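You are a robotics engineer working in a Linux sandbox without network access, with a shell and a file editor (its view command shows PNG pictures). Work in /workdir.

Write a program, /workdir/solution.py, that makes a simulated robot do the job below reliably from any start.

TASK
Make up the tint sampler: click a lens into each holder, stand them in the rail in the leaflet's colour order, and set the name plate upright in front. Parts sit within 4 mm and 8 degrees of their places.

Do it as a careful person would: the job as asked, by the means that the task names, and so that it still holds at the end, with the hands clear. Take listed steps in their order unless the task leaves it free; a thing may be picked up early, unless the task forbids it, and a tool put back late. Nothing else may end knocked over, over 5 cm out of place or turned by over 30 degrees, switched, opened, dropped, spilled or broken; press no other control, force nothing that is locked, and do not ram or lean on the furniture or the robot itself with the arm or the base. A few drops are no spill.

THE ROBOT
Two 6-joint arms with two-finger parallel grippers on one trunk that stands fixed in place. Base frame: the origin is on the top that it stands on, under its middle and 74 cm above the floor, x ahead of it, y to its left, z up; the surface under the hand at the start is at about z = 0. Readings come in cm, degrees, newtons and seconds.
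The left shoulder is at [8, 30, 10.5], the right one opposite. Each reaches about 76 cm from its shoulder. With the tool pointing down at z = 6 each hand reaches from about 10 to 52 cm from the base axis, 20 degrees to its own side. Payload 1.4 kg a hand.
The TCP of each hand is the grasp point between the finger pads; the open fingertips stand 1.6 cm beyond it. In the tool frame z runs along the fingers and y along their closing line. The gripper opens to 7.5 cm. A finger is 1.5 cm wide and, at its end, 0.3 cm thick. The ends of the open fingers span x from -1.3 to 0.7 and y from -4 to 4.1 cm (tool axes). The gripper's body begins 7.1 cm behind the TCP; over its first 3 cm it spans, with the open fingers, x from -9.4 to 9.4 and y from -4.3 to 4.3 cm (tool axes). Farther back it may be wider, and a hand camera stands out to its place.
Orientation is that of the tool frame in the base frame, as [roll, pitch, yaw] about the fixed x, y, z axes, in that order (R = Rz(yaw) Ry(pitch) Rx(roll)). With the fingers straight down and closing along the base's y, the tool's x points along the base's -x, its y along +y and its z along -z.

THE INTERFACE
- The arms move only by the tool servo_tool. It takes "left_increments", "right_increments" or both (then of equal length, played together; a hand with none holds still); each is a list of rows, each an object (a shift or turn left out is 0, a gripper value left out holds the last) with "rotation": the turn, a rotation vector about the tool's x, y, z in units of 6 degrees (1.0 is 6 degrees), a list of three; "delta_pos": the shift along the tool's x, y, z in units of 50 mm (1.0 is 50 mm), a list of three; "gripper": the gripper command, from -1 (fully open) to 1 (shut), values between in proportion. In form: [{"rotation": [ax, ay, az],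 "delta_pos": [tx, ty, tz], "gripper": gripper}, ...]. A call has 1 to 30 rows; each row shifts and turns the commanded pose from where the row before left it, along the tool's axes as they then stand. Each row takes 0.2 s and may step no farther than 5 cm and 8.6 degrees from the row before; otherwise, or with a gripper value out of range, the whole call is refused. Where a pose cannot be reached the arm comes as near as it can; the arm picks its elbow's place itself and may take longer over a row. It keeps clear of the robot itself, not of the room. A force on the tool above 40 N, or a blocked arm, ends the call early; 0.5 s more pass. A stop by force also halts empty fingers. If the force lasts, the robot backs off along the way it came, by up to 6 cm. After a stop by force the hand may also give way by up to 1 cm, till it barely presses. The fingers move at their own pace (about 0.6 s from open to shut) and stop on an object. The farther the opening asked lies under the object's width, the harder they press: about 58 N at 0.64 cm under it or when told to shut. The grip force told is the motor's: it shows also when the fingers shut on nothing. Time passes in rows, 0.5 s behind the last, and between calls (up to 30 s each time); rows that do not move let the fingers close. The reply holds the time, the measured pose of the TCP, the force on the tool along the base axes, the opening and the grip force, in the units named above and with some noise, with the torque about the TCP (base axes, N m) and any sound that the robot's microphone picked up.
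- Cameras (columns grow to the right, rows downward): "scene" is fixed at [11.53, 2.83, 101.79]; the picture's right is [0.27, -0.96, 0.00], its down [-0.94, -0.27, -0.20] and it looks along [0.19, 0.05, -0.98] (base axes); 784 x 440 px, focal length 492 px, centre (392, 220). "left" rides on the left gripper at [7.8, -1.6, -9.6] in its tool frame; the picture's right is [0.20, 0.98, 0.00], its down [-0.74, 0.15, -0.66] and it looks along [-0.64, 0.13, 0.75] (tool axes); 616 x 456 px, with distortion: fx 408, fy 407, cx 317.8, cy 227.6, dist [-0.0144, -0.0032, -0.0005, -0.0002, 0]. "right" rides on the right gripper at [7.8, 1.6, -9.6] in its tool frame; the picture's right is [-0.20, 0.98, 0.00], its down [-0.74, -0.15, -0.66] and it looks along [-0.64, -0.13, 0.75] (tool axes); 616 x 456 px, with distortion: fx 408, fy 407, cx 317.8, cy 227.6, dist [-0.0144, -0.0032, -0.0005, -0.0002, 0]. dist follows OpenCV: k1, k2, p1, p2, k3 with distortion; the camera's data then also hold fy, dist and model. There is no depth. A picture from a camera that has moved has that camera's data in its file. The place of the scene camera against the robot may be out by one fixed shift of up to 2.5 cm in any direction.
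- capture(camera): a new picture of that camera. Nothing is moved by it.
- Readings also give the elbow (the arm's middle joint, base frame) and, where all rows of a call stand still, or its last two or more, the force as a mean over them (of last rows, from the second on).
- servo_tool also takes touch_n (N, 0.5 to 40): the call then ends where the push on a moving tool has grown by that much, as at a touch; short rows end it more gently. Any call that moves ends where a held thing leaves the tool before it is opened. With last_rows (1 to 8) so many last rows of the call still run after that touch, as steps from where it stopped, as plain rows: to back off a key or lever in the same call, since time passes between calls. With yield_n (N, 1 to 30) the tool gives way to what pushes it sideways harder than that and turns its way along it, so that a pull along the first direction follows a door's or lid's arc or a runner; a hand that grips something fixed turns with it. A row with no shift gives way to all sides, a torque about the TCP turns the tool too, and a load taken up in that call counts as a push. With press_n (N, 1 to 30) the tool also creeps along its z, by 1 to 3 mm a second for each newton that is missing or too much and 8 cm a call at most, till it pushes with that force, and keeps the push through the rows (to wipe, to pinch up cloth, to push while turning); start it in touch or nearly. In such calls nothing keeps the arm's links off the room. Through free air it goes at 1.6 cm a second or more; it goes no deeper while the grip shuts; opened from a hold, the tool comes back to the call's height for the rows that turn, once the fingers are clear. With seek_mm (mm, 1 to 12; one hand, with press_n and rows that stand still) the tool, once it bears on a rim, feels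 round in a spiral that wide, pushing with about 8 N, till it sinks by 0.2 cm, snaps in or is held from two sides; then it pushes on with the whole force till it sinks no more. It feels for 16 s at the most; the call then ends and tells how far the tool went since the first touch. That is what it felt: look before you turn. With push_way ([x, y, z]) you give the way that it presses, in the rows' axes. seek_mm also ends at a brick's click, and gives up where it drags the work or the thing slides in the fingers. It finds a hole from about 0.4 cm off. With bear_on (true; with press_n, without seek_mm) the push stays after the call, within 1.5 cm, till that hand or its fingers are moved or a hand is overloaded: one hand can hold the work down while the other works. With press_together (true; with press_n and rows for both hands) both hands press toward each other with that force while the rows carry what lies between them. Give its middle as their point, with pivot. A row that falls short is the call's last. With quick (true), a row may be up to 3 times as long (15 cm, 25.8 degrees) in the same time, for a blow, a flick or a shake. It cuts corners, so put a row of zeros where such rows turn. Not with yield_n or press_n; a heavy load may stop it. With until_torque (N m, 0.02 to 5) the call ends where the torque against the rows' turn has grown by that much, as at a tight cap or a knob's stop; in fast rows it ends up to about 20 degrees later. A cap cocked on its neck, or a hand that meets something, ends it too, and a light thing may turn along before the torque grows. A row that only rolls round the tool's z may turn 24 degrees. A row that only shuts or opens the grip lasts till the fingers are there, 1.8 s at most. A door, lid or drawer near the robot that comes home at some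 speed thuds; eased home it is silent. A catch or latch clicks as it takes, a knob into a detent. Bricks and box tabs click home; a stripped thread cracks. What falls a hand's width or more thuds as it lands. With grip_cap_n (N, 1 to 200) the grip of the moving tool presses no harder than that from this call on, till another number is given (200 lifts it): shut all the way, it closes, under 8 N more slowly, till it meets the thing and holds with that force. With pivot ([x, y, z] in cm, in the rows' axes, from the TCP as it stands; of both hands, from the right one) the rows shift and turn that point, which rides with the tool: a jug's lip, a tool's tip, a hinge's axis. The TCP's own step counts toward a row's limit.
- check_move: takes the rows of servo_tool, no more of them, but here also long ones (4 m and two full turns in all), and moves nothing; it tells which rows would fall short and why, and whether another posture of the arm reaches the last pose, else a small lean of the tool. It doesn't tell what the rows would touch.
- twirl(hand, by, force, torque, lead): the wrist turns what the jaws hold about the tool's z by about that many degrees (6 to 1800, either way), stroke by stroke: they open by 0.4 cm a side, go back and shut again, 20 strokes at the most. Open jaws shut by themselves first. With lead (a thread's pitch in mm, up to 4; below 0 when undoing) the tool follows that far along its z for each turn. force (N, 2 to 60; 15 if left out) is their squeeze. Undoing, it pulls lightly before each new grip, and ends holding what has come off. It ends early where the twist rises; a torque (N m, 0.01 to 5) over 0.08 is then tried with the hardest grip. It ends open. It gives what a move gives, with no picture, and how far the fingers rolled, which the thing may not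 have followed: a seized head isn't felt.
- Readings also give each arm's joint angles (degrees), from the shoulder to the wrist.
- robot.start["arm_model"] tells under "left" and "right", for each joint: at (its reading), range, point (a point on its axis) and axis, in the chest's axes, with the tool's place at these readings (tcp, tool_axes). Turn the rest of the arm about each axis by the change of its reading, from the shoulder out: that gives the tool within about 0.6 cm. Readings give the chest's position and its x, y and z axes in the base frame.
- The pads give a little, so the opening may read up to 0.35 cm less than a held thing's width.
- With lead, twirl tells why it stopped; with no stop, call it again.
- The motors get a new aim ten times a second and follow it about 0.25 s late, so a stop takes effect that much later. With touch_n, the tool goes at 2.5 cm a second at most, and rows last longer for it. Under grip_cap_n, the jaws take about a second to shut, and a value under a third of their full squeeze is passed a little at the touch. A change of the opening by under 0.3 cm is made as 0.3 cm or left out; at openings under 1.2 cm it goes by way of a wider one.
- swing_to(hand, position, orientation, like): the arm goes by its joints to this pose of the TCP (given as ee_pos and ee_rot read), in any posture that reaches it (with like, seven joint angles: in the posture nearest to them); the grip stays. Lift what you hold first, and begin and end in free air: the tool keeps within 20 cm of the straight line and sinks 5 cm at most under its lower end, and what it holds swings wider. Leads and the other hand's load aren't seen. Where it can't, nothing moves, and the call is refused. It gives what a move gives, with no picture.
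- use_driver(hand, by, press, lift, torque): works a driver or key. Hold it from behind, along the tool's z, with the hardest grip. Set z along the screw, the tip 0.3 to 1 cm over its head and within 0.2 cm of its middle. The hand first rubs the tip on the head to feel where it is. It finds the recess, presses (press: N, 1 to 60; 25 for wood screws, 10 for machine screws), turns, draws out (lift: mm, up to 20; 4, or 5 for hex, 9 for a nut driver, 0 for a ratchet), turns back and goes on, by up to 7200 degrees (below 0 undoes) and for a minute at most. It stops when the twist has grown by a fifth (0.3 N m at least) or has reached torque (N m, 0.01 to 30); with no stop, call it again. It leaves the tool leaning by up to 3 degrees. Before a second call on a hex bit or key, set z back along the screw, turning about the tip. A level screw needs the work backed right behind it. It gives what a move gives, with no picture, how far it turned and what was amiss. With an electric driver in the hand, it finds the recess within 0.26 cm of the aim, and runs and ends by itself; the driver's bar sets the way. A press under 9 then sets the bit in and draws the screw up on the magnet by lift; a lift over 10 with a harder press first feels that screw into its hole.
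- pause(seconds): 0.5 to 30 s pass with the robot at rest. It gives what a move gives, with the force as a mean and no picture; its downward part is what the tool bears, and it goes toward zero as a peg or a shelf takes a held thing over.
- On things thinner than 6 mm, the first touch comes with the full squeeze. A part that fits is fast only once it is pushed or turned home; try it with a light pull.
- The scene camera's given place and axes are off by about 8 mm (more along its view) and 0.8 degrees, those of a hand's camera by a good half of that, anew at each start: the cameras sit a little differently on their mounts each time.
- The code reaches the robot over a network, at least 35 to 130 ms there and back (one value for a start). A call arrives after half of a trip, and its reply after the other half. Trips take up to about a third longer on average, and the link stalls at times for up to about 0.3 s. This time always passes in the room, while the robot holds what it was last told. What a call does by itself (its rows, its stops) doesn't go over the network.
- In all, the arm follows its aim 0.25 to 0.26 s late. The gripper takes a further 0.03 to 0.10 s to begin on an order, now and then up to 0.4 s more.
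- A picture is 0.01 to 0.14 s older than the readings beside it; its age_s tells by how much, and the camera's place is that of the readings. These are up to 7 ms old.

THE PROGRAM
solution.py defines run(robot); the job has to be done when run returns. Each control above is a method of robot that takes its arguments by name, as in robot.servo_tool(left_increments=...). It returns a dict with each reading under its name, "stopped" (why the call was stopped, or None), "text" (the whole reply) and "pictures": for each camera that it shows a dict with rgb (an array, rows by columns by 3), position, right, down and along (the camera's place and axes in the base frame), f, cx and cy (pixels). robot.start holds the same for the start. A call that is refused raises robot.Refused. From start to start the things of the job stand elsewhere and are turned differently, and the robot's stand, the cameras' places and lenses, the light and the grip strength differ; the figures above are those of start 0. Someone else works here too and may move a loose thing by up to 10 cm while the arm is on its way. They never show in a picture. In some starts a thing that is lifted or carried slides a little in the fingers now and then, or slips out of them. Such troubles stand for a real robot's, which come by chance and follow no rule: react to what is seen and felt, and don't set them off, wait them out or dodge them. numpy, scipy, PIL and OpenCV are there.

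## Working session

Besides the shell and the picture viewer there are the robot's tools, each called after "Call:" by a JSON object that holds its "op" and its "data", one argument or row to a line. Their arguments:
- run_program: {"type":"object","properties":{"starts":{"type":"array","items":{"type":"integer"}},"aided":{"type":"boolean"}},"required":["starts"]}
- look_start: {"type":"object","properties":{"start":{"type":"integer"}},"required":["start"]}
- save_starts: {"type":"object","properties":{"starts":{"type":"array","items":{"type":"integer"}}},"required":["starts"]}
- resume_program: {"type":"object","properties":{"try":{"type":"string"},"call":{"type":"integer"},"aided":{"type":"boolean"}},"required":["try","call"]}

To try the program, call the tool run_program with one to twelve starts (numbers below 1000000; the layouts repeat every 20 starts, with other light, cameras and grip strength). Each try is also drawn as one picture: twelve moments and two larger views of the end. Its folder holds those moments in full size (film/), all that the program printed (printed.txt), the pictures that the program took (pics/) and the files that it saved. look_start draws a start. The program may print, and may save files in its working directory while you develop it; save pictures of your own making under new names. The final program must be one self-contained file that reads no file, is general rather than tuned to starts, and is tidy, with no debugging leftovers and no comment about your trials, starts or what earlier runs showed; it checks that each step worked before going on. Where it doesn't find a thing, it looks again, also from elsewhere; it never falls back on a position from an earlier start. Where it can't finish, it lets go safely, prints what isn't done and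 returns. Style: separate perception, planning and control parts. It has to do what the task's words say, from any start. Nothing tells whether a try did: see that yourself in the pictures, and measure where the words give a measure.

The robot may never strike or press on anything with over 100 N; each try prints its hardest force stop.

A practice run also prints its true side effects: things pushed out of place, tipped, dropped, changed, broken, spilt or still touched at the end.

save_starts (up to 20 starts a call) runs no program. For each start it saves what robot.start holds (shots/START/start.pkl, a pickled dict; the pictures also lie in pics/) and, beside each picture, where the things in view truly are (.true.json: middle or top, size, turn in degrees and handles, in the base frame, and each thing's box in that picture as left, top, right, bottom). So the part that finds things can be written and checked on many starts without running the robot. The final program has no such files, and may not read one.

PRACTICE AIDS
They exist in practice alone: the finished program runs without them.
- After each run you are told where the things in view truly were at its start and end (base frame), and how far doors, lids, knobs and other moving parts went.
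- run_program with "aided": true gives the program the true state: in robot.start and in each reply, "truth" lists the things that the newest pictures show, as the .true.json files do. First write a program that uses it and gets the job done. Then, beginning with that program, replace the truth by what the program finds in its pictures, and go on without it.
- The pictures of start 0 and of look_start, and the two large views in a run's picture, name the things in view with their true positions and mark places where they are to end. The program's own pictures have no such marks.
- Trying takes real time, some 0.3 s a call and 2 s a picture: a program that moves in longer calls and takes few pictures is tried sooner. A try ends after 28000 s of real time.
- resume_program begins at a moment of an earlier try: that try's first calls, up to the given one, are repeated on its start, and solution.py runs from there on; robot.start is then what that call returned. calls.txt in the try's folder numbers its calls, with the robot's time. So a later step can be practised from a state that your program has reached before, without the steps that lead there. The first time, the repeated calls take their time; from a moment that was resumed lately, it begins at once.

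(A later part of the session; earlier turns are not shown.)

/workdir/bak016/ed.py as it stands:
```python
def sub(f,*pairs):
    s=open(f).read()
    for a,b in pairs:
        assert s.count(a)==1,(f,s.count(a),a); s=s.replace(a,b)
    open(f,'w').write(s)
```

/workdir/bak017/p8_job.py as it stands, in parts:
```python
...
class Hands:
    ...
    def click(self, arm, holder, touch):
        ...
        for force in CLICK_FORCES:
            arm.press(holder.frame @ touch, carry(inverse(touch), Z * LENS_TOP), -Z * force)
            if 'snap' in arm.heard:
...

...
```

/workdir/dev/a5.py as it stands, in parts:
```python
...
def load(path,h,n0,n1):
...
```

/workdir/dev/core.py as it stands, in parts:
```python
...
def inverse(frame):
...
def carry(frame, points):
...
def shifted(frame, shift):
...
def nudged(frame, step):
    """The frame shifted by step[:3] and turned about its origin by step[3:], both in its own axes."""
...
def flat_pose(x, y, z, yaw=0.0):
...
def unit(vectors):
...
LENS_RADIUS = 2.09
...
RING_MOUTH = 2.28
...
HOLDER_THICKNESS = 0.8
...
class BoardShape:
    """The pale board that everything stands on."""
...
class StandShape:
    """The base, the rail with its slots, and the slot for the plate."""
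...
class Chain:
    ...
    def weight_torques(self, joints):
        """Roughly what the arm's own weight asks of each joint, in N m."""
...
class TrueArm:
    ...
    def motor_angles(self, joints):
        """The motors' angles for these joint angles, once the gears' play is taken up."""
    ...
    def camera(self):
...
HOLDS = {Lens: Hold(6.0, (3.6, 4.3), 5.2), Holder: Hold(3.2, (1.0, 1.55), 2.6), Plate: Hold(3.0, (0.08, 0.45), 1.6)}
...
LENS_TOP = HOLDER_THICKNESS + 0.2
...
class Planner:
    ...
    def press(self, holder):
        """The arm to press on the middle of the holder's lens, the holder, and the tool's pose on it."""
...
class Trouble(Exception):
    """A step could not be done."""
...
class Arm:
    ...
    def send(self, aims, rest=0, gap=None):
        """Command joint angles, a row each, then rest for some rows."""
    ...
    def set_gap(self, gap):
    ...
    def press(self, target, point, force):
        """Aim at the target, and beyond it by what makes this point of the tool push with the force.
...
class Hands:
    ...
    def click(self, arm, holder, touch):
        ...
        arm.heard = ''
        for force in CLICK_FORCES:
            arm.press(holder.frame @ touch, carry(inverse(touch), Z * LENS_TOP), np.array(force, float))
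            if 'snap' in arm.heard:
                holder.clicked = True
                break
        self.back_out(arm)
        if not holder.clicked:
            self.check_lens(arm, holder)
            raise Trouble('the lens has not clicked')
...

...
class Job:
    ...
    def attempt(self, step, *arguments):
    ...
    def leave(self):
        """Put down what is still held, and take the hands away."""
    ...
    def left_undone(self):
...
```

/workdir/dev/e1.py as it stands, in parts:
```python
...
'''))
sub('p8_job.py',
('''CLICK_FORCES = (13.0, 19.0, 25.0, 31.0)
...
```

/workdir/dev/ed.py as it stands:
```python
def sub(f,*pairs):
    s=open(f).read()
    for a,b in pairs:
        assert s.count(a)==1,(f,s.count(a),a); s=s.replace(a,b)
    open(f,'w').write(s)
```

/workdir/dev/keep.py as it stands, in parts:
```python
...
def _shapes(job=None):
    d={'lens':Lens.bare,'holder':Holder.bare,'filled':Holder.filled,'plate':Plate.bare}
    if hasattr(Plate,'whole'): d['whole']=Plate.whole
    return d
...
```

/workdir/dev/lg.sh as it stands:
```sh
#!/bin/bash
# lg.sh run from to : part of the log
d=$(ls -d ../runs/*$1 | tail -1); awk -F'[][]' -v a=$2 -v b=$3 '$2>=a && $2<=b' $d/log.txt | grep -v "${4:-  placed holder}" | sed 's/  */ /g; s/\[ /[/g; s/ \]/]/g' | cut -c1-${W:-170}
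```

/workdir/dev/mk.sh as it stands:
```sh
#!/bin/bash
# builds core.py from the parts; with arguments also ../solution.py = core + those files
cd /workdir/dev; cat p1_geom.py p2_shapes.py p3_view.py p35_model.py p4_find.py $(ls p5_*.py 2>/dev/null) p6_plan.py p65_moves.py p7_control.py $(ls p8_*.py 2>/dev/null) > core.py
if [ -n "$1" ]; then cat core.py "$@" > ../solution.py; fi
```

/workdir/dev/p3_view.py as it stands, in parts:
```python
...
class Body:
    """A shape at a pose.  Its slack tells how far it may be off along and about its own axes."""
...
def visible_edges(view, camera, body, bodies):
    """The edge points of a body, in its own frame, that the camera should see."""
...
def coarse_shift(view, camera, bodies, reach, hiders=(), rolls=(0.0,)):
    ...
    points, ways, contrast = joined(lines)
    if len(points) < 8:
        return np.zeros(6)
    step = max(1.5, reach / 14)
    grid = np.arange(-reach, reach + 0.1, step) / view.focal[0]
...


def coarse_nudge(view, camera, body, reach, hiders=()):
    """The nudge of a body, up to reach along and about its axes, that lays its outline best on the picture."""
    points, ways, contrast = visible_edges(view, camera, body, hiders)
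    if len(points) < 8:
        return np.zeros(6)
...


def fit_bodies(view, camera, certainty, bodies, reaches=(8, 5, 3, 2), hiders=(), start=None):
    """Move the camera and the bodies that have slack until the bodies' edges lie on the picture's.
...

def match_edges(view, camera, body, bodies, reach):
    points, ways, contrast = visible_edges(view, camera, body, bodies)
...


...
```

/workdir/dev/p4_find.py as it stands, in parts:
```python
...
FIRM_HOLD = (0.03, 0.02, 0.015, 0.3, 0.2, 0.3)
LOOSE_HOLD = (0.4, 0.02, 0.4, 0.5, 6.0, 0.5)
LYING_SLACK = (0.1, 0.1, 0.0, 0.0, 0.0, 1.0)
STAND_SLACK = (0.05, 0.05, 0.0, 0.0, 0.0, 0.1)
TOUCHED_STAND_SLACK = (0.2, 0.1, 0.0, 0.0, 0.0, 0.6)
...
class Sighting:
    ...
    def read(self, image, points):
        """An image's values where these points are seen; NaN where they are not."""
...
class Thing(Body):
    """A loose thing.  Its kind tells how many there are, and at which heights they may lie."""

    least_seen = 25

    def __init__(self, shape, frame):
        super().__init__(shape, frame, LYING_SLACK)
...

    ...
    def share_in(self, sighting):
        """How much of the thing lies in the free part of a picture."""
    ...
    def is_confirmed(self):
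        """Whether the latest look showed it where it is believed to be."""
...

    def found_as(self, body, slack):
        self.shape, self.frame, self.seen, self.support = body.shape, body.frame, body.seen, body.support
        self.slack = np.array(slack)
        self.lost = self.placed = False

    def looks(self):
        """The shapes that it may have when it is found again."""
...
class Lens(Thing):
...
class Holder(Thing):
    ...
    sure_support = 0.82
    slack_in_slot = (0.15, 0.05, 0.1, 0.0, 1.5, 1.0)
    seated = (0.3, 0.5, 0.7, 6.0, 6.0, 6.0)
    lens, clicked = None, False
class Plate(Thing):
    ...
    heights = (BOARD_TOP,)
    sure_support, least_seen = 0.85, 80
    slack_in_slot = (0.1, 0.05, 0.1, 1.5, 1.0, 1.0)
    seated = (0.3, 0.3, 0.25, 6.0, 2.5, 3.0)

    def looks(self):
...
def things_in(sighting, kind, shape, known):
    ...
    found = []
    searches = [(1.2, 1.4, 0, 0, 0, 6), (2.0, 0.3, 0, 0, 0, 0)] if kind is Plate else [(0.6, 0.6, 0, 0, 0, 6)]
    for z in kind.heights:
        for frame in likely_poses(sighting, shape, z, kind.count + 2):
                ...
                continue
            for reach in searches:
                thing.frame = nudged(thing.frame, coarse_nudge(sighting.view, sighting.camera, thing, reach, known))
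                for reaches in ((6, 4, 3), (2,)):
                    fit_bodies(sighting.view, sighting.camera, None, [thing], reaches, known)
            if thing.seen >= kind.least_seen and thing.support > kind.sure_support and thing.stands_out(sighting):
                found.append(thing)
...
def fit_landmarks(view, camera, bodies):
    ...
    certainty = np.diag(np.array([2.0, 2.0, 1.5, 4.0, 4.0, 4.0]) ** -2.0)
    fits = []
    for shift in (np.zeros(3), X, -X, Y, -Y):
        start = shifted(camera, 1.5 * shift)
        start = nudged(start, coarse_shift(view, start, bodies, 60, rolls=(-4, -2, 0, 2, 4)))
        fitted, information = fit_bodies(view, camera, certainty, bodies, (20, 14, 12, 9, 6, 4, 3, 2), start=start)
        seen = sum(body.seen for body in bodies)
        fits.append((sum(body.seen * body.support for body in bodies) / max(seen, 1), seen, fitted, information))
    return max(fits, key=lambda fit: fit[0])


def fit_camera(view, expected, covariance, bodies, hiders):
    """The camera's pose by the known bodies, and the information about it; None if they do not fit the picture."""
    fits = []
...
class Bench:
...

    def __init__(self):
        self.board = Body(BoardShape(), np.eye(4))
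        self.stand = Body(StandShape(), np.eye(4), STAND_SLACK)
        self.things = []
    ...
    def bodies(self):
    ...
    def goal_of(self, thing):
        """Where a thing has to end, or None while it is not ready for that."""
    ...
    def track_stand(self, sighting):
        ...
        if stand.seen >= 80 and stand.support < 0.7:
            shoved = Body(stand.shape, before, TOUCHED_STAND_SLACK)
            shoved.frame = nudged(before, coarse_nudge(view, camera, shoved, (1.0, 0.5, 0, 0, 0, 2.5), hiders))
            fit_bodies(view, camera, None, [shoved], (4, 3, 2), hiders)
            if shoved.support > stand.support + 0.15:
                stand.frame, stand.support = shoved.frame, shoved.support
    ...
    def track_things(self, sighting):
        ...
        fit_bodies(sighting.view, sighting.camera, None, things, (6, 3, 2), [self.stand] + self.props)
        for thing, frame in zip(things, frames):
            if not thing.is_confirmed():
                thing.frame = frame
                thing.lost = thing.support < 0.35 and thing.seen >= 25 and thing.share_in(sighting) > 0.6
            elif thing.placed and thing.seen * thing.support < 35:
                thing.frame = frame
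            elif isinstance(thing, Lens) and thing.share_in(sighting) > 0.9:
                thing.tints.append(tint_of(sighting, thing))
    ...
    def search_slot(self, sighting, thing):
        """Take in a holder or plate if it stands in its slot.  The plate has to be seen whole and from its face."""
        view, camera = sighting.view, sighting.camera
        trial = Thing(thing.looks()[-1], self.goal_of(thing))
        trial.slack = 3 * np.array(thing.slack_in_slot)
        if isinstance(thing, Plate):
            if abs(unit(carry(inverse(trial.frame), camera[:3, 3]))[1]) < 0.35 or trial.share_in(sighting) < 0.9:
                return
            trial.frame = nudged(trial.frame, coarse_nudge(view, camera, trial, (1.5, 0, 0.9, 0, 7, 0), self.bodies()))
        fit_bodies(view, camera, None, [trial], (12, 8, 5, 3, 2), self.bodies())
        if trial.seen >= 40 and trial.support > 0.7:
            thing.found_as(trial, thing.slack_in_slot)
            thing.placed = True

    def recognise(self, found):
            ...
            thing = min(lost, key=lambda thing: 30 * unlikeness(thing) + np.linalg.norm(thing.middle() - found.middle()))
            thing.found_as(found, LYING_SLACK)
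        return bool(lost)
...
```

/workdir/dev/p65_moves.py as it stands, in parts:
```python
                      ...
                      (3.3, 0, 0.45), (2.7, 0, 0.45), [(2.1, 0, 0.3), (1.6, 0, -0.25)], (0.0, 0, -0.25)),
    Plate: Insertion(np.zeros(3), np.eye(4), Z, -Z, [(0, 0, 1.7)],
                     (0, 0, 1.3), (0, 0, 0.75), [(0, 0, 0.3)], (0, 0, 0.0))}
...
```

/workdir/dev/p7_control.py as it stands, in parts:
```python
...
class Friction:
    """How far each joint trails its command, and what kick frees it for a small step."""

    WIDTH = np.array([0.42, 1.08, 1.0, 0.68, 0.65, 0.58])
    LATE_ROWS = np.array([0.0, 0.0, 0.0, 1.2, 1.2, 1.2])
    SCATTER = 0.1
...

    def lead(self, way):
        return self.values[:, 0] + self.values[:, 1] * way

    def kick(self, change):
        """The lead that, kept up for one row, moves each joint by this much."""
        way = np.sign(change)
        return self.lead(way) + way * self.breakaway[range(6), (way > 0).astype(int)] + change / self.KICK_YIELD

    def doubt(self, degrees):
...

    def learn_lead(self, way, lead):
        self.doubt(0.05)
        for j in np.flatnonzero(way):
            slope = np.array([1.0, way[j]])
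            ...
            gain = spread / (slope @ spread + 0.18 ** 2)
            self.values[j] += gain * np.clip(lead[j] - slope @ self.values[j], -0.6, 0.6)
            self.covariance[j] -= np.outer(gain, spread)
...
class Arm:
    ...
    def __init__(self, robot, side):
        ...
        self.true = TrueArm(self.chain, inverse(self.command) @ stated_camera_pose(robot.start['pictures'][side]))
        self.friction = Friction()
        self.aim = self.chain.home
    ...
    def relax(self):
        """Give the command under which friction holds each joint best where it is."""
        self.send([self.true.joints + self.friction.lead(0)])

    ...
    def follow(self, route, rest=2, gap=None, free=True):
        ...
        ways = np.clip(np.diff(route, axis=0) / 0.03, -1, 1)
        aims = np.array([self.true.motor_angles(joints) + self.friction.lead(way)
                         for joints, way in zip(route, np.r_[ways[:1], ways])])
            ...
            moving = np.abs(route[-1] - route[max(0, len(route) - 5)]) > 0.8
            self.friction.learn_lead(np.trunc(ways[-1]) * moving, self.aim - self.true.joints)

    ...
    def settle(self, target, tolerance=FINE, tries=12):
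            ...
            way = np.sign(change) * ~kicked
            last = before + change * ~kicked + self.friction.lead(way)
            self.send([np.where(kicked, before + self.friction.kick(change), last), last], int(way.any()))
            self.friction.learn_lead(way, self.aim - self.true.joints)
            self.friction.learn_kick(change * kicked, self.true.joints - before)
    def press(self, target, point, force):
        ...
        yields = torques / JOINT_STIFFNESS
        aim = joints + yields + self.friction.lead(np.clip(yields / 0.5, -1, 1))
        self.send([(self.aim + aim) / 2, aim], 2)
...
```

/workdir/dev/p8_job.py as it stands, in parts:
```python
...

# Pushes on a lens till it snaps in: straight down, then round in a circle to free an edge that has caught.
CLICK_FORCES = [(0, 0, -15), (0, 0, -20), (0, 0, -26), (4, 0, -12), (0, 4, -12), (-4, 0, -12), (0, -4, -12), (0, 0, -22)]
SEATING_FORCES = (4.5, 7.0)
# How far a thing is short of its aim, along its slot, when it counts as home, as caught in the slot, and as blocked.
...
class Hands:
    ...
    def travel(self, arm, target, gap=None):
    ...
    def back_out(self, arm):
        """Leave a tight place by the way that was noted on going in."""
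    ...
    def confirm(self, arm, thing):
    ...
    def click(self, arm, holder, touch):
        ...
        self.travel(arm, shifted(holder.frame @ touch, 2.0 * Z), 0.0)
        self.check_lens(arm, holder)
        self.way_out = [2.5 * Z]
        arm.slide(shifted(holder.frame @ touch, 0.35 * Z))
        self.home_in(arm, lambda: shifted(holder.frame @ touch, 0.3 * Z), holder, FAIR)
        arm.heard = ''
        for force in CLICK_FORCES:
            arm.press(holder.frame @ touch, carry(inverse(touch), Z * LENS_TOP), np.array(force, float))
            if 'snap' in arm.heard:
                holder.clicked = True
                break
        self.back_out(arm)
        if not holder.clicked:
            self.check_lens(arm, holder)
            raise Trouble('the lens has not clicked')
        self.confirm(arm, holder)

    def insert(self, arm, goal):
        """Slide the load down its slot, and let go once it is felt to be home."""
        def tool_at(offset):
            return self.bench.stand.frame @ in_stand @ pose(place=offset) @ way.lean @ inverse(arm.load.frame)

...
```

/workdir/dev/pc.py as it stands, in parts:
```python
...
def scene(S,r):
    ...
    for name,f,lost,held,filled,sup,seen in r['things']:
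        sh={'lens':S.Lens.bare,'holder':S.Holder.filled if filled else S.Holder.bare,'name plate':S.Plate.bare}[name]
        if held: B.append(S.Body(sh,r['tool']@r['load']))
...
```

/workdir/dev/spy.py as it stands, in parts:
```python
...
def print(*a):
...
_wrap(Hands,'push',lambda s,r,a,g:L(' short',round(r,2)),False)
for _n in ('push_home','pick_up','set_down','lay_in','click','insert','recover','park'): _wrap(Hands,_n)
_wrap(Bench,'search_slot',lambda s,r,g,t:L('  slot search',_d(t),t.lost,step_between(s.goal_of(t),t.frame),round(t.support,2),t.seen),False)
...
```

```bash
cd /workdir/dev; cat > e2.py <<'E'
from ed import sub
sub('p7_control.py',
('''    WIDTH = np.array([0.42, 1.08, 1.0, 0.68, 0.65, 0.58])
''','''    WIDTH = np.array([0.38, 0.5, 0.24, 0.5, 0.65, 0.56])
    WIDTH_BY_LOAD = np.array([0.0, 0.09, 0.16, 0.36, 0.0, 0.0])  # degrees a N m
'''),
('''    def __init__(self):
        self.values = np.c_[np.zeros(6), self.WIDTH]
''','''    def __init__(self, chain):
        self.chain = chain
        self.values = np.c_[np.zeros(6), self.WIDTH]
'''),
('''    def lead(self, way):
        return self.values[:, 0] + self.values[:, 1] * way

    def kick(self, change):''','''    def lead(self, joints, way):
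        widths = self.values[:, 1] + self.WIDTH_BY_LOAD * np.abs(self.chain.weight_torques(joints))
        return self.values[:, 0] + widths * way

    def kick(self, joints, change):'''),
('''        return self.lead(way) + way * self.breakaway[range(6), (way > 0).astype(int)] + change / self.KICK_YIELD
''','''        return self.lead(joints, way) + way * self.breakaway[range(6), (way > 0).astype(int)] + change / self.KICK_YIELD
'''),
('''    def learn_lead(self, way, lead):
        self.doubt(0.05)
''','''    def learn_lead(self, joints, way, aim):
        self.doubt(0.05)
        surprise = np.clip(aim - joints - self.lead(joints, way), -0.6, 0.6)
'''),
('''gain * np.clip(lead[j] - slope @ self.values[j], -0.6, 0.6)''','''gain * surprise[j]'''),
('''Friction()''','''Friction(self.chain)'''),
('''self.friction.lead(0)''','''self.friction.lead(self.true.joints, 0)'''),
('''self.true.motor_angles(joints) + self.friction.lead(way)''','''self.true.motor_angles(joints) + self.friction.lead(joints, way)'''),
('''self.friction.learn_lead(np.trunc(ways[-1]) * moving, self.aim - self.true.joints)''','''self.friction.learn_lead(self.true.joints, np.trunc(ways[-1]) * moving, self.aim)'''),
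('''change * ~kicked + self.friction.lead(way)''','''change * ~kicked + self.friction.lead(before, way)'''),
('''self.friction.kick(change)''','''self.friction.kick(before, change)'''),
('''self.friction.learn_lead(way, self.aim - self.true.joints)''','''self.friction.learn_lead(self.true.joints, way, self.aim)'''),
('''self.friction.lead(np.clip(yields / 0.5, -1, 1))''','''self.friction.lead(joints, np.clip(yields / 0.5, -1, 1))'''),
)
sub('p65_moves.py',("[(0, 0, 1.7)]","[(0, 0, 1.9)]"))
sub('p3_view.py',
('''def match_edges(view, camera, body, bodies, reach):''','''def fitted_anew(view, camera, body, slack, search, hiders=()):
    """A copy of a body that is fitted after a coarse search, up to so far along and about its axes."""
    trial = Body(body.shape, nudged(body.frame, coarse_nudge(view, camera, body, search, hiders)), slack)
    for reaches in ((8, 5, 3), (2,)):
        fit_bodies(view, camera, None, [trial], reaches, hiders)
    return trial


def match_edges(view, camera, body, bodies, reach):'''),
('''    if len(points) < 8:
        return np.zeros(6)
    steps = np.array''','''    if len(points) < 8 or not any(reach):
        return np.zeros(6)
    steps = np.array'''))
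sub('p4_find.py',
('''LYING_SLACK =''','''NO_SEARCH = (0, 0, 0, 0, 0, 0)
LYING_SLACK ='''),
('''    searches = [(1.2, 1.4, 0, 0, 0, 6), (2.0, 0.3, 0, 0, 0, 0)] if kind is Plate else [(0.6, 0.6, 0, 0, 0, 6)]
''',''),
('''            for reach in searches:
                thing.frame = nudged(thing.frame, coarse_nudge(sighting.view, sighting.camera, thing, reach, known))
                for reaches in ((6, 4, 3), (2,)):
                    fit_bodies(sighting.view, sighting.camera, None, [thing], reaches, known)
''','''            for search in kind.searches:
                thing.found_as(fitted_anew(sighting.view, sighting.camera, thing, LYING_SLACK, search, known))
'''),
('''    least_seen = 25
''','''    least_seen = 25
    searches = [(0.6, 0.6, 0, 0, 0, 6)]
'''),
('''    sure_support, least_seen = 0.85, 80
''','''    sure_support, least_seen = 0.85, 80
    searches = [(1.2, 1.4, 0, 0, 0, 6), (2.0, 0.3, 0, 0, 0, 0)]
'''),
('''    def found_as(self, body, slack):
        self.shape, self.frame, self.seen, self.support = body.shape, body.frame, body.seen, body.support
        self.slack = np.array(slack)
''','''    def found_as(self, body):
        self.shape, self.frame, self.slack = body.shape, body.frame, body.slack
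        self.seen, self.support = body.seen, body.support
'''),
('''thing.found_as(found, LYING_SLACK)''','''thing.found_as(found)'''),
('''    fits = []
    for slack, search in ((FIRM_HOLD, None), (LOOSE_HOLD, None), (LOOSE_HOLD, (1.0, 0, 0.8, 0, 15, 0))):
        trial = Body(load.shape, load.frame, slack)
        if search:
            trial.frame = nudged(load.frame, coarse_nudge(view, mount, trial, search))
        for reaches in ((8, 5, 3), (2,)) if slack is LOOSE_HOLD else ((3, 2),):
            fit_bodies(view, mount, None, [trial], reaches)
        fits.append((trial.support - 0.08 * len(fits), trial))
        if trial.support > 0.85:
            break
    return max(fits, key=lambda fit: fit[0])[1]
''','''    fits = [Body(load.shape, load.frame, FIRM_HOLD)]
    fit_bodies(view, mount, None, fits, (3, 2))
    for search in (NO_SEARCH, (1.0, 0, 0.8, 0, 15, 0)):
        if fits[-1].support <= 0.85:
            fits.append(fitted_anew(view, mount, load, LOOSE_HOLD, search))
    return fits[np.argmax([fit.support - 0.08 * rank for rank, fit in enumerate(fits)])]
'''),
('''            shoved = Body(stand.shape, before, TOUCHED_STAND_SLACK)
            shoved.frame = nudged(before, coarse_nudge(view, camera, shoved, (1.0, 0.5, 0, 0, 0, 2.5), hiders))
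            fit_bodies(view, camera, None, [shoved], (4, 3, 2), hiders)
''','''            shoved = fitted_anew(view, camera, stand, TOUCHED_STAND_SLACK, (1.0, 0.5, 0, 0, 0, 2.5), hiders)
'''),
('''        for thing, frame in zip(things, frames):
            if not thing.is_confirmed():
''','''        for thing, frame in zip(things, frames):
            if thing.shape is Plate.bare and thing.seen >= thing.least_seen and thing.support < thing.sure_support:
                slid = fitted_anew(sighting.view, sighting.camera, thing, thing.slack, thing.searches[-1], self.bodies())
                if slid.support > max(thing.sure_support, thing.support + 0.05):
                    thing.found_as(slid)
            if not thing.is_confirmed():
'''),
('''        view, camera = sighting.view, sighting.camera
        trial = Thing(thing.looks()[-1], self.goal_of(thing))
        trial.slack = 3 * np.array(thing.slack_in_slot)
        if isinstance(thing, Plate):
            if abs(unit(carry(inverse(trial.frame), camera[:3, 3]))[1]) < 0.35 or trial.share_in(sighting) < 0.9:
                return
            trial.frame = nudged(trial.frame, coarse_nudge(view, camera, trial, (1.5, 0, 0.9, 0, 7, 0), self.bodies()))
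        fit_bodies(view, camera, None, [trial], (12, 8, 5, 3, 2), self.bodies())
        if trial.seen >= 40 and trial.support > 0.7:
            thing.found_as(trial, thing.slack_in_slot)
            thing.placed = True
''','''        home, slack = Thing(thing.looks()[-1], self.goal_of(thing)), np.array(thing.slack_in_slot)
        facing = abs(unit(carry(inverse(home.frame), sighting.camera[:3, 3]))[1])
        if isinstance(thing, Plate) and (facing < 0.35 or home.share_in(sighting) < 0.9):
            return
        for search in (NO_SEARCH, thing.search_in_slot):
            trial = fitted_anew(sighting.view, sighting.camera, home, 3 * slack, search, self.bodies())
            if trial.seen >= 40 and trial.support > thing.support_in_slot:
                thing.found_as(trial)
                thing.slack, thing.placed = slack, True
                return
'''),
('''    slack_in_slot = (0.15, 0.05, 0.1, 0.0, 1.5, 1.0)
''','''    slack_in_slot, search_in_slot, support_in_slot = (0.15, 0.05, 0.1, 0.0, 1.5, 1.0), (2.4, 0, 0.6, 0, 0, 4), 0.7
'''),
('''    slack_in_slot = (0.1, 0.05, 0.1, 1.5, 1.0, 1.0)
''','''    slack_in_slot, search_in_slot, support_in_slot = (0.1, 0.05, 0.1, 1.5, 1.0, 1.0), (1.5, 0, 0.9, 0, 7, 0), 0.8
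'''),
)
sub('p3_view.py',
('''    points, ways, contrast = visible_edges(view, camera, body, hiders)
    if len(points) < 8 or''','''    points, ways, contrast = visible_edges(view, camera, body, hiders)
    if len(points) < 8 or'''),
('''    trial = Body(body.shape, nudged(''','''    hiders = [hider for hider in hiders if hider is not body]
    trial = Body(body.shape, nudged('''))
E
python3 e2.py; cat > resume.py <<'E'

import base64,io,zlib
class _U(pickle.Unpickler):
    def find_class(s,m,n): return globals()[n] if m in('core','<run_path>') else super().find_class(m,n)
    def persistent_load(s,k): return {'lens':Lens.bare,'holder':Holder.bare,'filled':Holder.filled,'plate':Plate.bare,'free':Plate.free,'StandShape':StandShape(),'BoardShape':BoardShape(),'robot':_spy}[k]
def _run(robot):
    global _job
    job=_job=_U(io.BytesIO(zlib.decompress(base64.b64decode(_STATE)))).load()
    for a in job.arms:
        if not hasattr(a.friction,'chain'): a.friction=Friction(a.chain)
    for n,(step,thing) in zip(range(_STEPS),iter(job.next_step,None)): thing.troubles+=not job.attempt(step,thing)
    if _STEPS>50: job.attempt(job.inspect); job.leave()
    print('left:',job.left_undone())
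E
cat > mkres.sh <<'E'
#!/bin/bash
# mkres.sh run call steps [more files]
cd /workdir/dev; d=$(ls -d ../runs/*$1 | tail -1)
python3 -c "import base64,zlib;print('\n_STATE=%r\n_STEPS=$3'%base64.b64encode(zlib.compress(open('$d/states/$2.pkl','rb').read())))" > state.py
./mk.sh spy.py resume.py state.py "${@:4}"
E
chmod +x mkres.sh; ls ../runs/017_start203/states | tr '\n' ' '; ./lg.sh 017_start203 655 700 | grep -v "look\|settled" | cut -c1-120 | head -24; ./mk.sh; export OMP_NUM_THREADS=1; python3 t9.py 017_start20[01] 10
```

```text
144.pkl 214.pkl 284.pkl 354.pkl 424.pkl 47.pkl 49.pkl 494.pkl 564.pkl 634.pkl 655.pkl 659.pkl 661.pkl 71.pkl 75.pkl [655] CLICK right holder5@[-12.04 -25.16 0.9]/-2 [0.52 0.19 2.46]/-160
[657] PRINT Trouble: the holder is not where it was.
[657] RECOVER
[659] FIND_AGAIN holder5@[-12.04 -25.16 0.9]/-2
[661] recognise holderNone@[-11.93 -25.36 0.9]/-2 0.9 [array([0.96, 0.38, 0.7], dtype=float32)] True
[661] CLICK right holder5@[-11.93 -25.36 0.9]/-2 [0.52 0.19 2.46]/-160
[663] confirmed holder5@[-11.95 -25.39 0.9]/-3 0.75 75 [1.15 0.42 0.86]
[665] confirmed holder5@[-11.93 -25.41 0.9]/-3 0.81 74 [1.16 0.41 0.85]
[666] press 13 force [-0.19 -0.34 14.72] off [0.17 0.02 0.03] 
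[667] press 19 force [-0.62 -0.7 20.41] off [0.16 0.04 -0.04] 
[668] press 25 force [-0.57 -0.77 26.34] off [0.12 0.02 -0.1] 
[669] press 31 force [-0.57 -0.93 30.01] off [-0.09 -0.04 -0.38] 
[671] confirmed holder5@[-11.92 -25.4 0.9]/-3 0.72 74 [1.16 0.42 0.86]
[671] PRINT Trouble: the lens has not clicked.
[671] RECOVER
[673] CLICK right holder5@[-11.92 -25.4 0.9]/-3 [0.52 0.19 2.46]/-160
[675] confirmed holder5@[-11.92 -25.39 0.9]/-3 0.69 74 [1.15 0.42 0.86]
[677] confirmed holder5@[-11.93 -25.37 0.9]/-3 0.86 78 [1.16 0.42 0.86]
[678] press 13 force [-0.27 -0.04 14.93] off [-0.03 -0.08 0.01] 
[679] press 19 force [-0.76 -0.01 20.79] off [-0.02 -0.1 -0.03] 
[680] press 25 force [-0.94 -0.27 26.17] off [-0.05 -0.1 -0.17] 
[681] press 31 force [-1.07 -0.97 28.55] off [-0.24 -0.17 -0.42] 
[683] confirmed holder5@[-11.92 -25.39 0.9]/-3 0.69 77 [1.15 0.42 0.86]
[683] PRINT Trouble: the lens has not clicked.
200 0.6s 16(0.8): | 18(0.9):[-0.03  0.02]-0.0 s0.95/194
201 0.5s 16(1.0):[0.1  0.01]-0.1 s0.98/245 | 18(1.0):[0.13 0.01]0.0 s0.97/231 | 37(1.0): | 45(1.0):
```

```bash
cd /workdir/dev; export OMP_NUM_THREADS=1; ./mkres.sh 017_start203 661 3; python3 zm.py 017_start203 663 250 270 200 170 3; python3 -c "import ast;ast.parse(open('../solution.py').read())"
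```

```text
(no output)
```

Call:
{"op": "resume_program", "data": {
  "try": "017_start203",
  "call": 661
}}

```text
start 203: the program ran to its end; ended at 1422 s after 48 calls; force stops 0; side effects: none; picture: runs/021_start203/film.png
truly, at the start (base frame, cm): black lens holder middle [23.7, 27.1, 1.3], turned -87.0 degrees; black lens holder middle [23.7, 19.0, 1.3], turned -94.0 degrees; black lens holder middle [23.7, 10.3, 1.3], turned -88.0 degrees; black lens holder middle [23.7, 2.0, 1.3], turned -90.0 degrees; black lens holder middle [23.7, -6.3, 1.3], turned -93.0 degrees; black lens holder middle [23.7, -15.0, 1.3], turned -86.0 degrees; black lens holder middle [23.7, -23.1, 1.3], turned -92.0 degrees; cream name plate middle [23.5, -32.5, 2.6], turned 0.0 degrees; yellow lens middle [41.0, 36.5, 2.3], turned -90.0 degrees; orange lens middle [41.0, -25.0, 2.3], turned -90.0 degrees; pink lens middle [33.5, 29.0, 2.3], turned -90.0 degrees; purple lens middle [33.5, -32.5, 2.3], turned -90.0 degrees; blue lens middle [41.0, 29.0, 2.3], turned -90.0 degrees; green lens middle [33.5, -25.0, 2.3], turned -90.0 degrees; grey lens middle [33.5, 36.5, 2.3], turned -90.0 degrees; tint sampler leaflet middle [58.6, 11.5, 13.3], turned -93.0 degrees
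truly, at the end (base frame, cm): black lens holder middle [23.7, 27.1, 1.3], turned -87.0 degrees; black lens holder middle [23.7, 19.0, 1.3], turned -94.0 degrees; black lens holder middle [23.7, 10.3, 1.3], turned -88.0 degrees; black lens holder middle [23.7, 2.0, 1.3], turned -90.0 degrees; black lens holder middle [23.7, -6.3, 1.3], turned -93.0 degrees; black lens holder middle [23.7, -15.0, 1.3], turned -86.0 degrees; black lens holder middle [23.8, -23.3, 1.3], turned -92.0 degrees; cream name plate middle [23.5, -32.5, 2.6], turned 0.0 degrees; yellow lens middle [41.0, 36.5, 2.3], turned -90.0 degrees; orange lens middle [41.0, -25.0, 2.3], turned -90.0 degrees; pink lens middle [26.4, 18.8, 1.7], turned -116.0 degrees; purple lens middle [33.5, -32.5, 2.3], turned -90.0 degrees; blue lens middle [41.0, 29.0, 2.3], turned -90.0 degrees; green lens middle [26.8, -23.3, 1.7], turned -78.0 degrees; grey lens middle [33.5, 36.5, 2.3], turned -90.0 degrees; lens sample board middle [31.0, 2.0, 1.1], turned -90.0 degrees
[14] Trouble: the lens has not clicked.
[30] Trouble: the lens has not clicked.
[46] Trouble: the lens has not clicked.
[48] left: ['7 lenses are not clicked in', '7 holders are not in the rail', '1 name plate is not in its place']
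```

```bash
cd /workdir/dev; export OMP_NUM_THREADS=1; grep -v "look\|RECOV" ../runs/021_start203/log.txt | cut -c1-110 | head -14; python3 zm.py 017_start203 663 230 260 200 170 3 665 230 260
```

```text
[0] CLICK right holder5@[-11.93 -25.36   0.9 ]/-2 [0.52 0.19 2.46]/-160
[2]   confirmed holder5@[-11.95 -25.4    0.9 ]/-3 0.72 76  [1.15 0.42 0.86]
[4]   confirmed holder5@[-11.93 -25.41   0.9 ]/-3 0.82 76  [1.15 0.41 0.86]
[5]  press 15 force [ 0.99  0.02 18.87] off [ 0.15 -0.01  0.04] 
[6]  press 20 force [ 0.07 -0.11 23.44] off [ 0.13 -0.01 -0.03] 
[7]  press 26 force [-0.44 -0.73 27.12] off [-0.01 -0.03 -0.17] 
[8]  press 13 force [-4.04 -0.37 19.18] off [ 0.28 -0.03  0.04] 
[9]  press 13 force [-0.51 -3.73 17.08] off [0.2  0.17 0.03] 
[10]  press 13 force [ 4.3  -0.08 16.41] off [-0.13  0.12  0.07] 
[11]  press 13 force [ 0.77  4.26 17.79] off [ 0.1  -0.11  0.04] 
[12]  press 22 force [ 0.05 -0.18 25.35] off [ 0.11 -0.07 -0.09] 
[14]   confirmed holder5@[-11.91 -25.42   0.9 ]/-3 0.72 74  [1.15 0.42 0.86]
[14] PRINT Trouble: the lens has not clicked.
[16] CLICK right holder5@[-11.91 -25.42   0.9 ]/-3 [0.52 0.19 2.46]/-160
```

View /workdir/dev/m1.png

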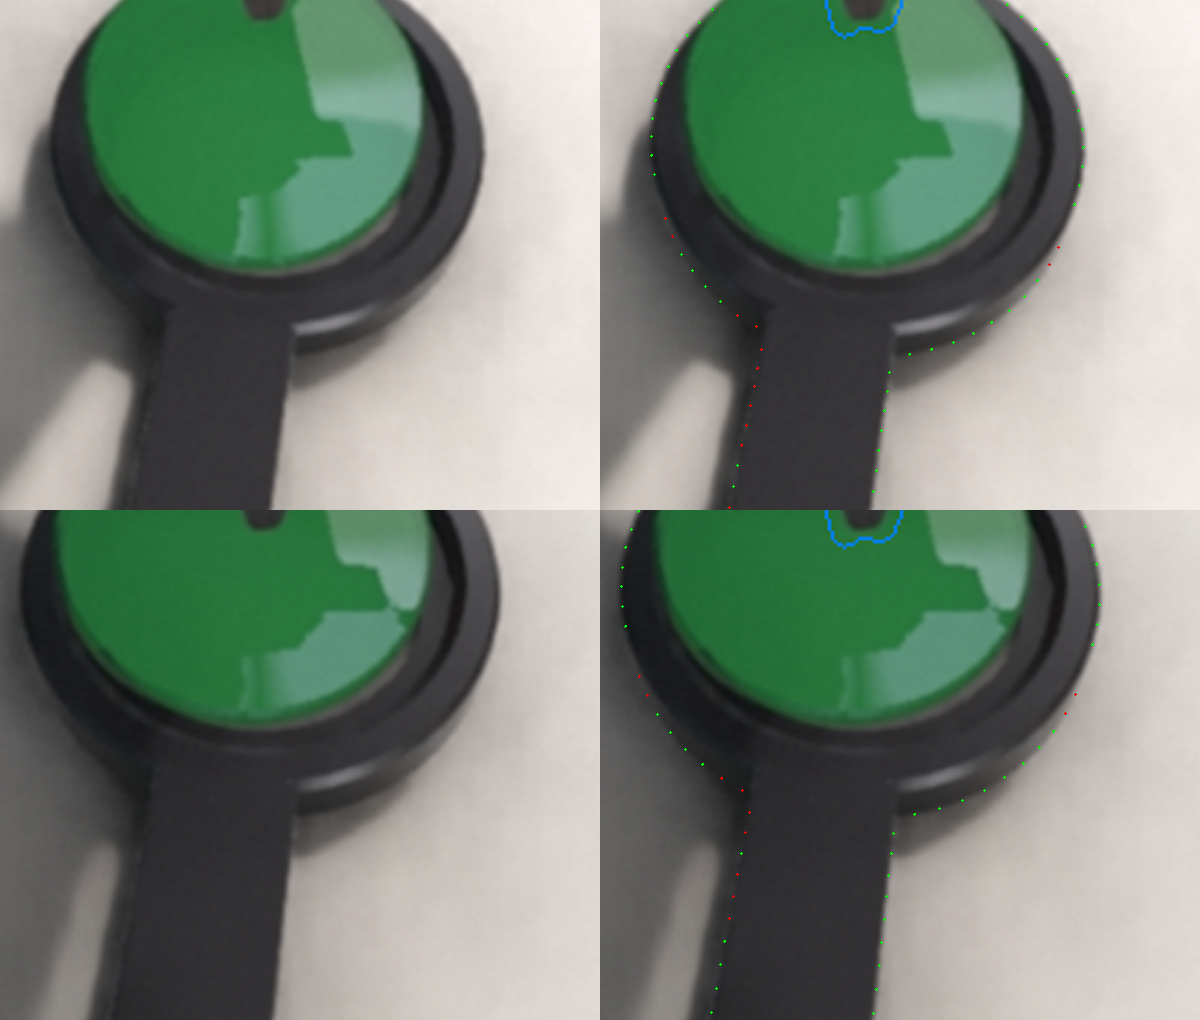

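```bash
cd /workdir/dev; export OMP_NUM_THREADS=1; cat > e3.py <<'E'
from ed import sub
sub('p8_job.py',
('''# Pushes on a lens till it snaps in: straight down, then round in a circle to free an edge that has caught.
CLICK_FORCES = [(0, 0, -15), (0, 0, -20), (0, 0, -26), (4, 0, -12), (0, 4, -12), (-4, 0, -12), (0, -4, -12), (0, 0, -22)]
''','''CLICK_FORCES = (15.0, 20.0, 26.0)
'''),
('''np.array(force, float))''','''-Z * force)'''),
('''            self.check_lens(arm, holder)
            raise Trouble('the lens has not clicked')
        self.confirm(arm, holder)
''','''            self.check_lens(arm, holder)
            for yaw in (45, -45):
                self.sweep_in(arm, holder, flat_pose(0, 0, 0, yaw) @ touch)
            raise Trouble('the lens has not clicked')
        self.confirm(arm, holder)

    def sweep_in(self, arm, holder, touch):
        """Close the fingers just over a ring, to bring a lens that rides on it into its mouth."""
        def over_ring(height):
            return shifted(holder.frame @ touch, Z * (HOLDER_THICKNESS + height - LENS_TOP))

        self.travel(arm, over_ring(2.0), HOLDS[Lens].open_gap)
        self.confirm(arm, holder)
        self.way_out = [2.0 * Z]
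        self.come_near(arm, over_ring(0.8))
        self.home_in(arm, lambda: over_ring(0.12), holder)
        arm.set_gap(2 * LENS_RADIUS + 0.1)
        arm.set_gap(HOLDS[Lens].release_gap)
        self.back_out(arm)
'''))
sub('spy.py',("'click','insert'","'click','sweep_in','insert'"))
E
python3 e3.py; ./mkres.sh 017_start203 661 2
```

```text
(no output)
```

Call:
{"op": "resume_program", "data": {
  "try": "017_start203",
  "call": 661
}}

```text
start 203: the program ran to its end; ended at 1458 s after 75 calls; force stops 0; side effects: none; picture: runs/022_start203/film.png
truly, at the start (base frame, cm): black lens holder middle [23.7, 27.1, 1.3], turned -87.0 degrees; black lens holder middle [23.7, 19.0, 1.3], turned -94.0 degrees; black lens holder middle [23.7, 10.3, 1.3], turned -88.0 degrees; black lens holder middle [23.7, 2.0, 1.3], turned -90.0 degrees; black lens holder middle [23.7, -6.3, 1.3], turned -93.0 degrees; black lens holder middle [23.7, -15.0, 1.3], turned -86.0 degrees; black lens holder middle [23.7, -23.1, 1.3], turned -92.0 degrees; cream name plate middle [23.5, -32.5, 2.6], turned 0.0 degrees; yellow lens middle [41.0, 36.5, 2.3], turned -90.0 degrees; orange lens middle [41.0, -25.0, 2.3], turned -90.0 degrees; pink lens middle [33.5, 29.0, 2.3], turned -90.0 degrees; purple lens middle [33.5, -32.5, 2.3], turned -90.0 degrees; blue lens middle [41.0, 29.0, 2.3], turned -90.0 degrees; green lens middle [33.5, -25.0, 2.3], turned -90.0 degrees; grey lens middle [33.5, 36.5, 2.3], turned -90.0 degrees; tint sampler leaflet middle [58.6, 11.5, 13.3], turned -93.0 degrees
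truly, at the end (base frame, cm): black lens holder middle [23.7, 27.1, 1.3], turned -87.0 degrees; black lens holder middle [23.7, 19.0, 1.3], turned -94.0 degrees; black lens holder middle [23.7, 10.3, 1.3], turned -88.0 degrees; black lens holder middle [23.7, 2.0, 1.3], turned -90.0 degrees; black lens holder middle [23.7, -6.3, 1.3], turned -93.0 degrees; black lens holder middle [23.7, -15.0, 1.3], turned -86.0 degrees; black lens holder middle [23.5, -23.1, 1.3], turned -93.0 degrees; cream name plate middle [23.5, -32.5, 2.6], turned 0.0 degrees; yellow lens middle [41.0, 36.5, 2.3], turned -90.0 degrees; orange lens middle [41.0, -25.0, 2.3], turned -90.0 degrees; pink lens middle [26.4, 18.8, 1.7], turned -116.0 degrees; purple lens middle [33.5, -32.5, 2.3], turned -90.0 degrees; blue lens middle [41.0, 29.0, 2.3], turned -90.0 degrees; green lens middle [26.5, -23.5, 1.7], turned -80.0 degrees; grey lens middle [33.5, 36.5, 2.3], turned -90.0 degrees; lens sample board middle [31.0, 2.0, 1.1], turned -90.0 degrees
[39] Trouble: the lens has not clicked.
[73] Trouble: the lens has not clicked.
[75] left: ['7 lenses are not clicked in', '7 holders are not in the rail', '1 name plate is not in its place']
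```

```bash
cd /workdir/dev; export OMP_NUM_THREADS=1; cat > e3.py <<'E'
from ed import sub
sub('p8_job.py',
('''        """Close the fingers just over a ring, to bring a lens that rides on it into its mouth."""''',
'''        """Hold a ring down with the fingertips and close them, to bring a lens that rides on it into its mouth."""'''),
('''        arm.set_gap(2 * LENS_RADIUS + 0.1)
        arm.set_gap(HOLDS[Lens].release_gap)
        self.back_out(arm)
''','''        arm.set_gap(2 * RING_MOUTH + 0.15)
        arm.press(over_ring(0.0), carry(inverse(touch), Z * LENS_TOP), -Z * PINNING_FORCE)
        arm.send([], 3, 2 * LENS_RADIUS + 0.1)
        self.back_out(arm)
'''),
('''SEATING_FORCES =''','''PINNING_FORCE = 6.0
SEATING_FORCES ='''))
E
python3 e3.py; ./mkres.sh 017_start203 661 2
```

```text
(no output)
```

Call:
{"op": "resume_program", "data": {
  "try": "017_start203",
  "call": 661
}}

```text
start 203: the program ran to its end; ended at 1423 s after 47 calls; force stops 0; side effects: none; picture: runs/023_start203/film.png
truly, at the start (base frame, cm): black lens holder middle [23.7, 27.1, 1.3], turned -87.0 degrees; black lens holder middle [23.7, 19.0, 1.3], turned -94.0 degrees; black lens holder middle [23.7, 10.3, 1.3], turned -88.0 degrees; black lens holder middle [23.7, 2.0, 1.3], turned -90.0 degrees; black lens holder middle [23.7, -6.3, 1.3], turned -93.0 degrees; black lens holder middle [23.7, -15.0, 1.3], turned -86.0 degrees; black lens holder middle [23.7, -23.1, 1.3], turned -92.0 degrees; cream name plate middle [23.5, -32.5, 2.6], turned 0.0 degrees; yellow lens middle [41.0, 36.5, 2.3], turned -90.0 degrees; orange lens middle [41.0, -25.0, 2.3], turned -90.0 degrees; pink lens middle [33.5, 29.0, 2.3], turned -90.0 degrees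; purple lens middle [33.5, -32.5, 2.3], turned -90.0 degrees; blue lens middle [41.0, 29.0, 2.3], turned -90.0 degrees; green lens middle [33.5, -25.0, 2.3], turned -90.0 degrees; grey lens middle [33.5, 36.5, 2.3], turned -90.0 degrees; tint sampler leaflet middle [58.6, 11.5, 13.3], turned -93.0 degrees
truly, at the end (base frame, cm): black lens holder middle [23.7, 27.1, 1.3], turned -87.0 degrees; black lens holder middle [23.7, 19.0, 1.3], turned -94.0 degrees; black lens holder middle [23.7, 10.3, 1.3], turned -88.0 degrees; black lens holder middle [23.7, 2.0, 1.3], turned -90.0 degrees; black lens holder middle [23.7, -6.3, 1.3], turned -93.0 degrees; black lens holder middle [23.7, -15.0, 1.3], turned -86.0 degrees; black lens holder middle [23.8, -23.4, 1.3], turned -93.0 degrees; cream name plate middle [23.5, -32.5, 2.6], turned 0.0 degrees; yellow lens middle [41.0, 36.5, 2.3], turned -90.0 degrees; orange lens middle [41.0, -25.0, 2.3], turned -90.0 degrees; pink lens middle [26.4, 18.8, 1.7], turned -116.0 degrees; purple lens middle [33.5, -32.5, 2.3], turned -90.0 degrees; blue lens middle [41.0, 29.0, 2.3], turned -90.0 degrees; green lens middle [26.4, -23.5, 1.6], turned -81.0 degrees; grey lens middle [33.5, 36.5, 2.3], turned -90.0 degrees; lens sample board middle [31.0, 2.0, 1.1], turned -90.0 degrees
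[37] Trouble: the lens has not clicked.
[47] left: ['6 lenses are not clicked in', '7 holders are not in the rail', '1 name plate is not in its place']
```

```bash
cd /workdir/dev; export OMP_NUM_THREADS=1; cat > e3.py <<'E'
from ed import sub
sub('p8_job.py',
('''        for force in CLICK_FORCES:
            arm.press(holder.frame @ touch, carry(inverse(touch), Z * LENS_TOP), -Z * force)
            if 'snap' in arm.heard:
                holder.clicked = True
                break
        self.back_out(arm)
''','''        try:
            for force in CLICK_FORCES:
                if 'snap' not in arm.heard:
                    arm.press(holder.frame @ touch, carry(inverse(touch), Z * LENS_TOP), -Z * force)
            self.back_out(arm)
        finally:
            holder.clicked = 'snap' in arm.heard
'''))
sub('keep.py',("d={'lens':Lens.bare,'holder':Holder.bare,'filled':Holder.filled,'plate':Plate.bare}\n    if hasattr(Plate,'whole'): d['whole']=Plate.whole","d={'lens':Lens.bare,'holder':Holder.bare,'filled':Holder.filled,'plate':Plate.bare,'free':Plate.free}"))
sub('pc.py',("'name plate':S.Plate.bare}[name]","'name plate':S.Plate.bare if abs(f[1,3])>25 and not held else S.Plate.free}[name]"))
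E
python3 e3.py; ./mk.sh spy.py; python3 -c "import ast;ast.parse(open('../solution.py').read())"; mkdir -p ../bak024; cp p*.py core.py ../bak024/
```

```text
(no output)
```

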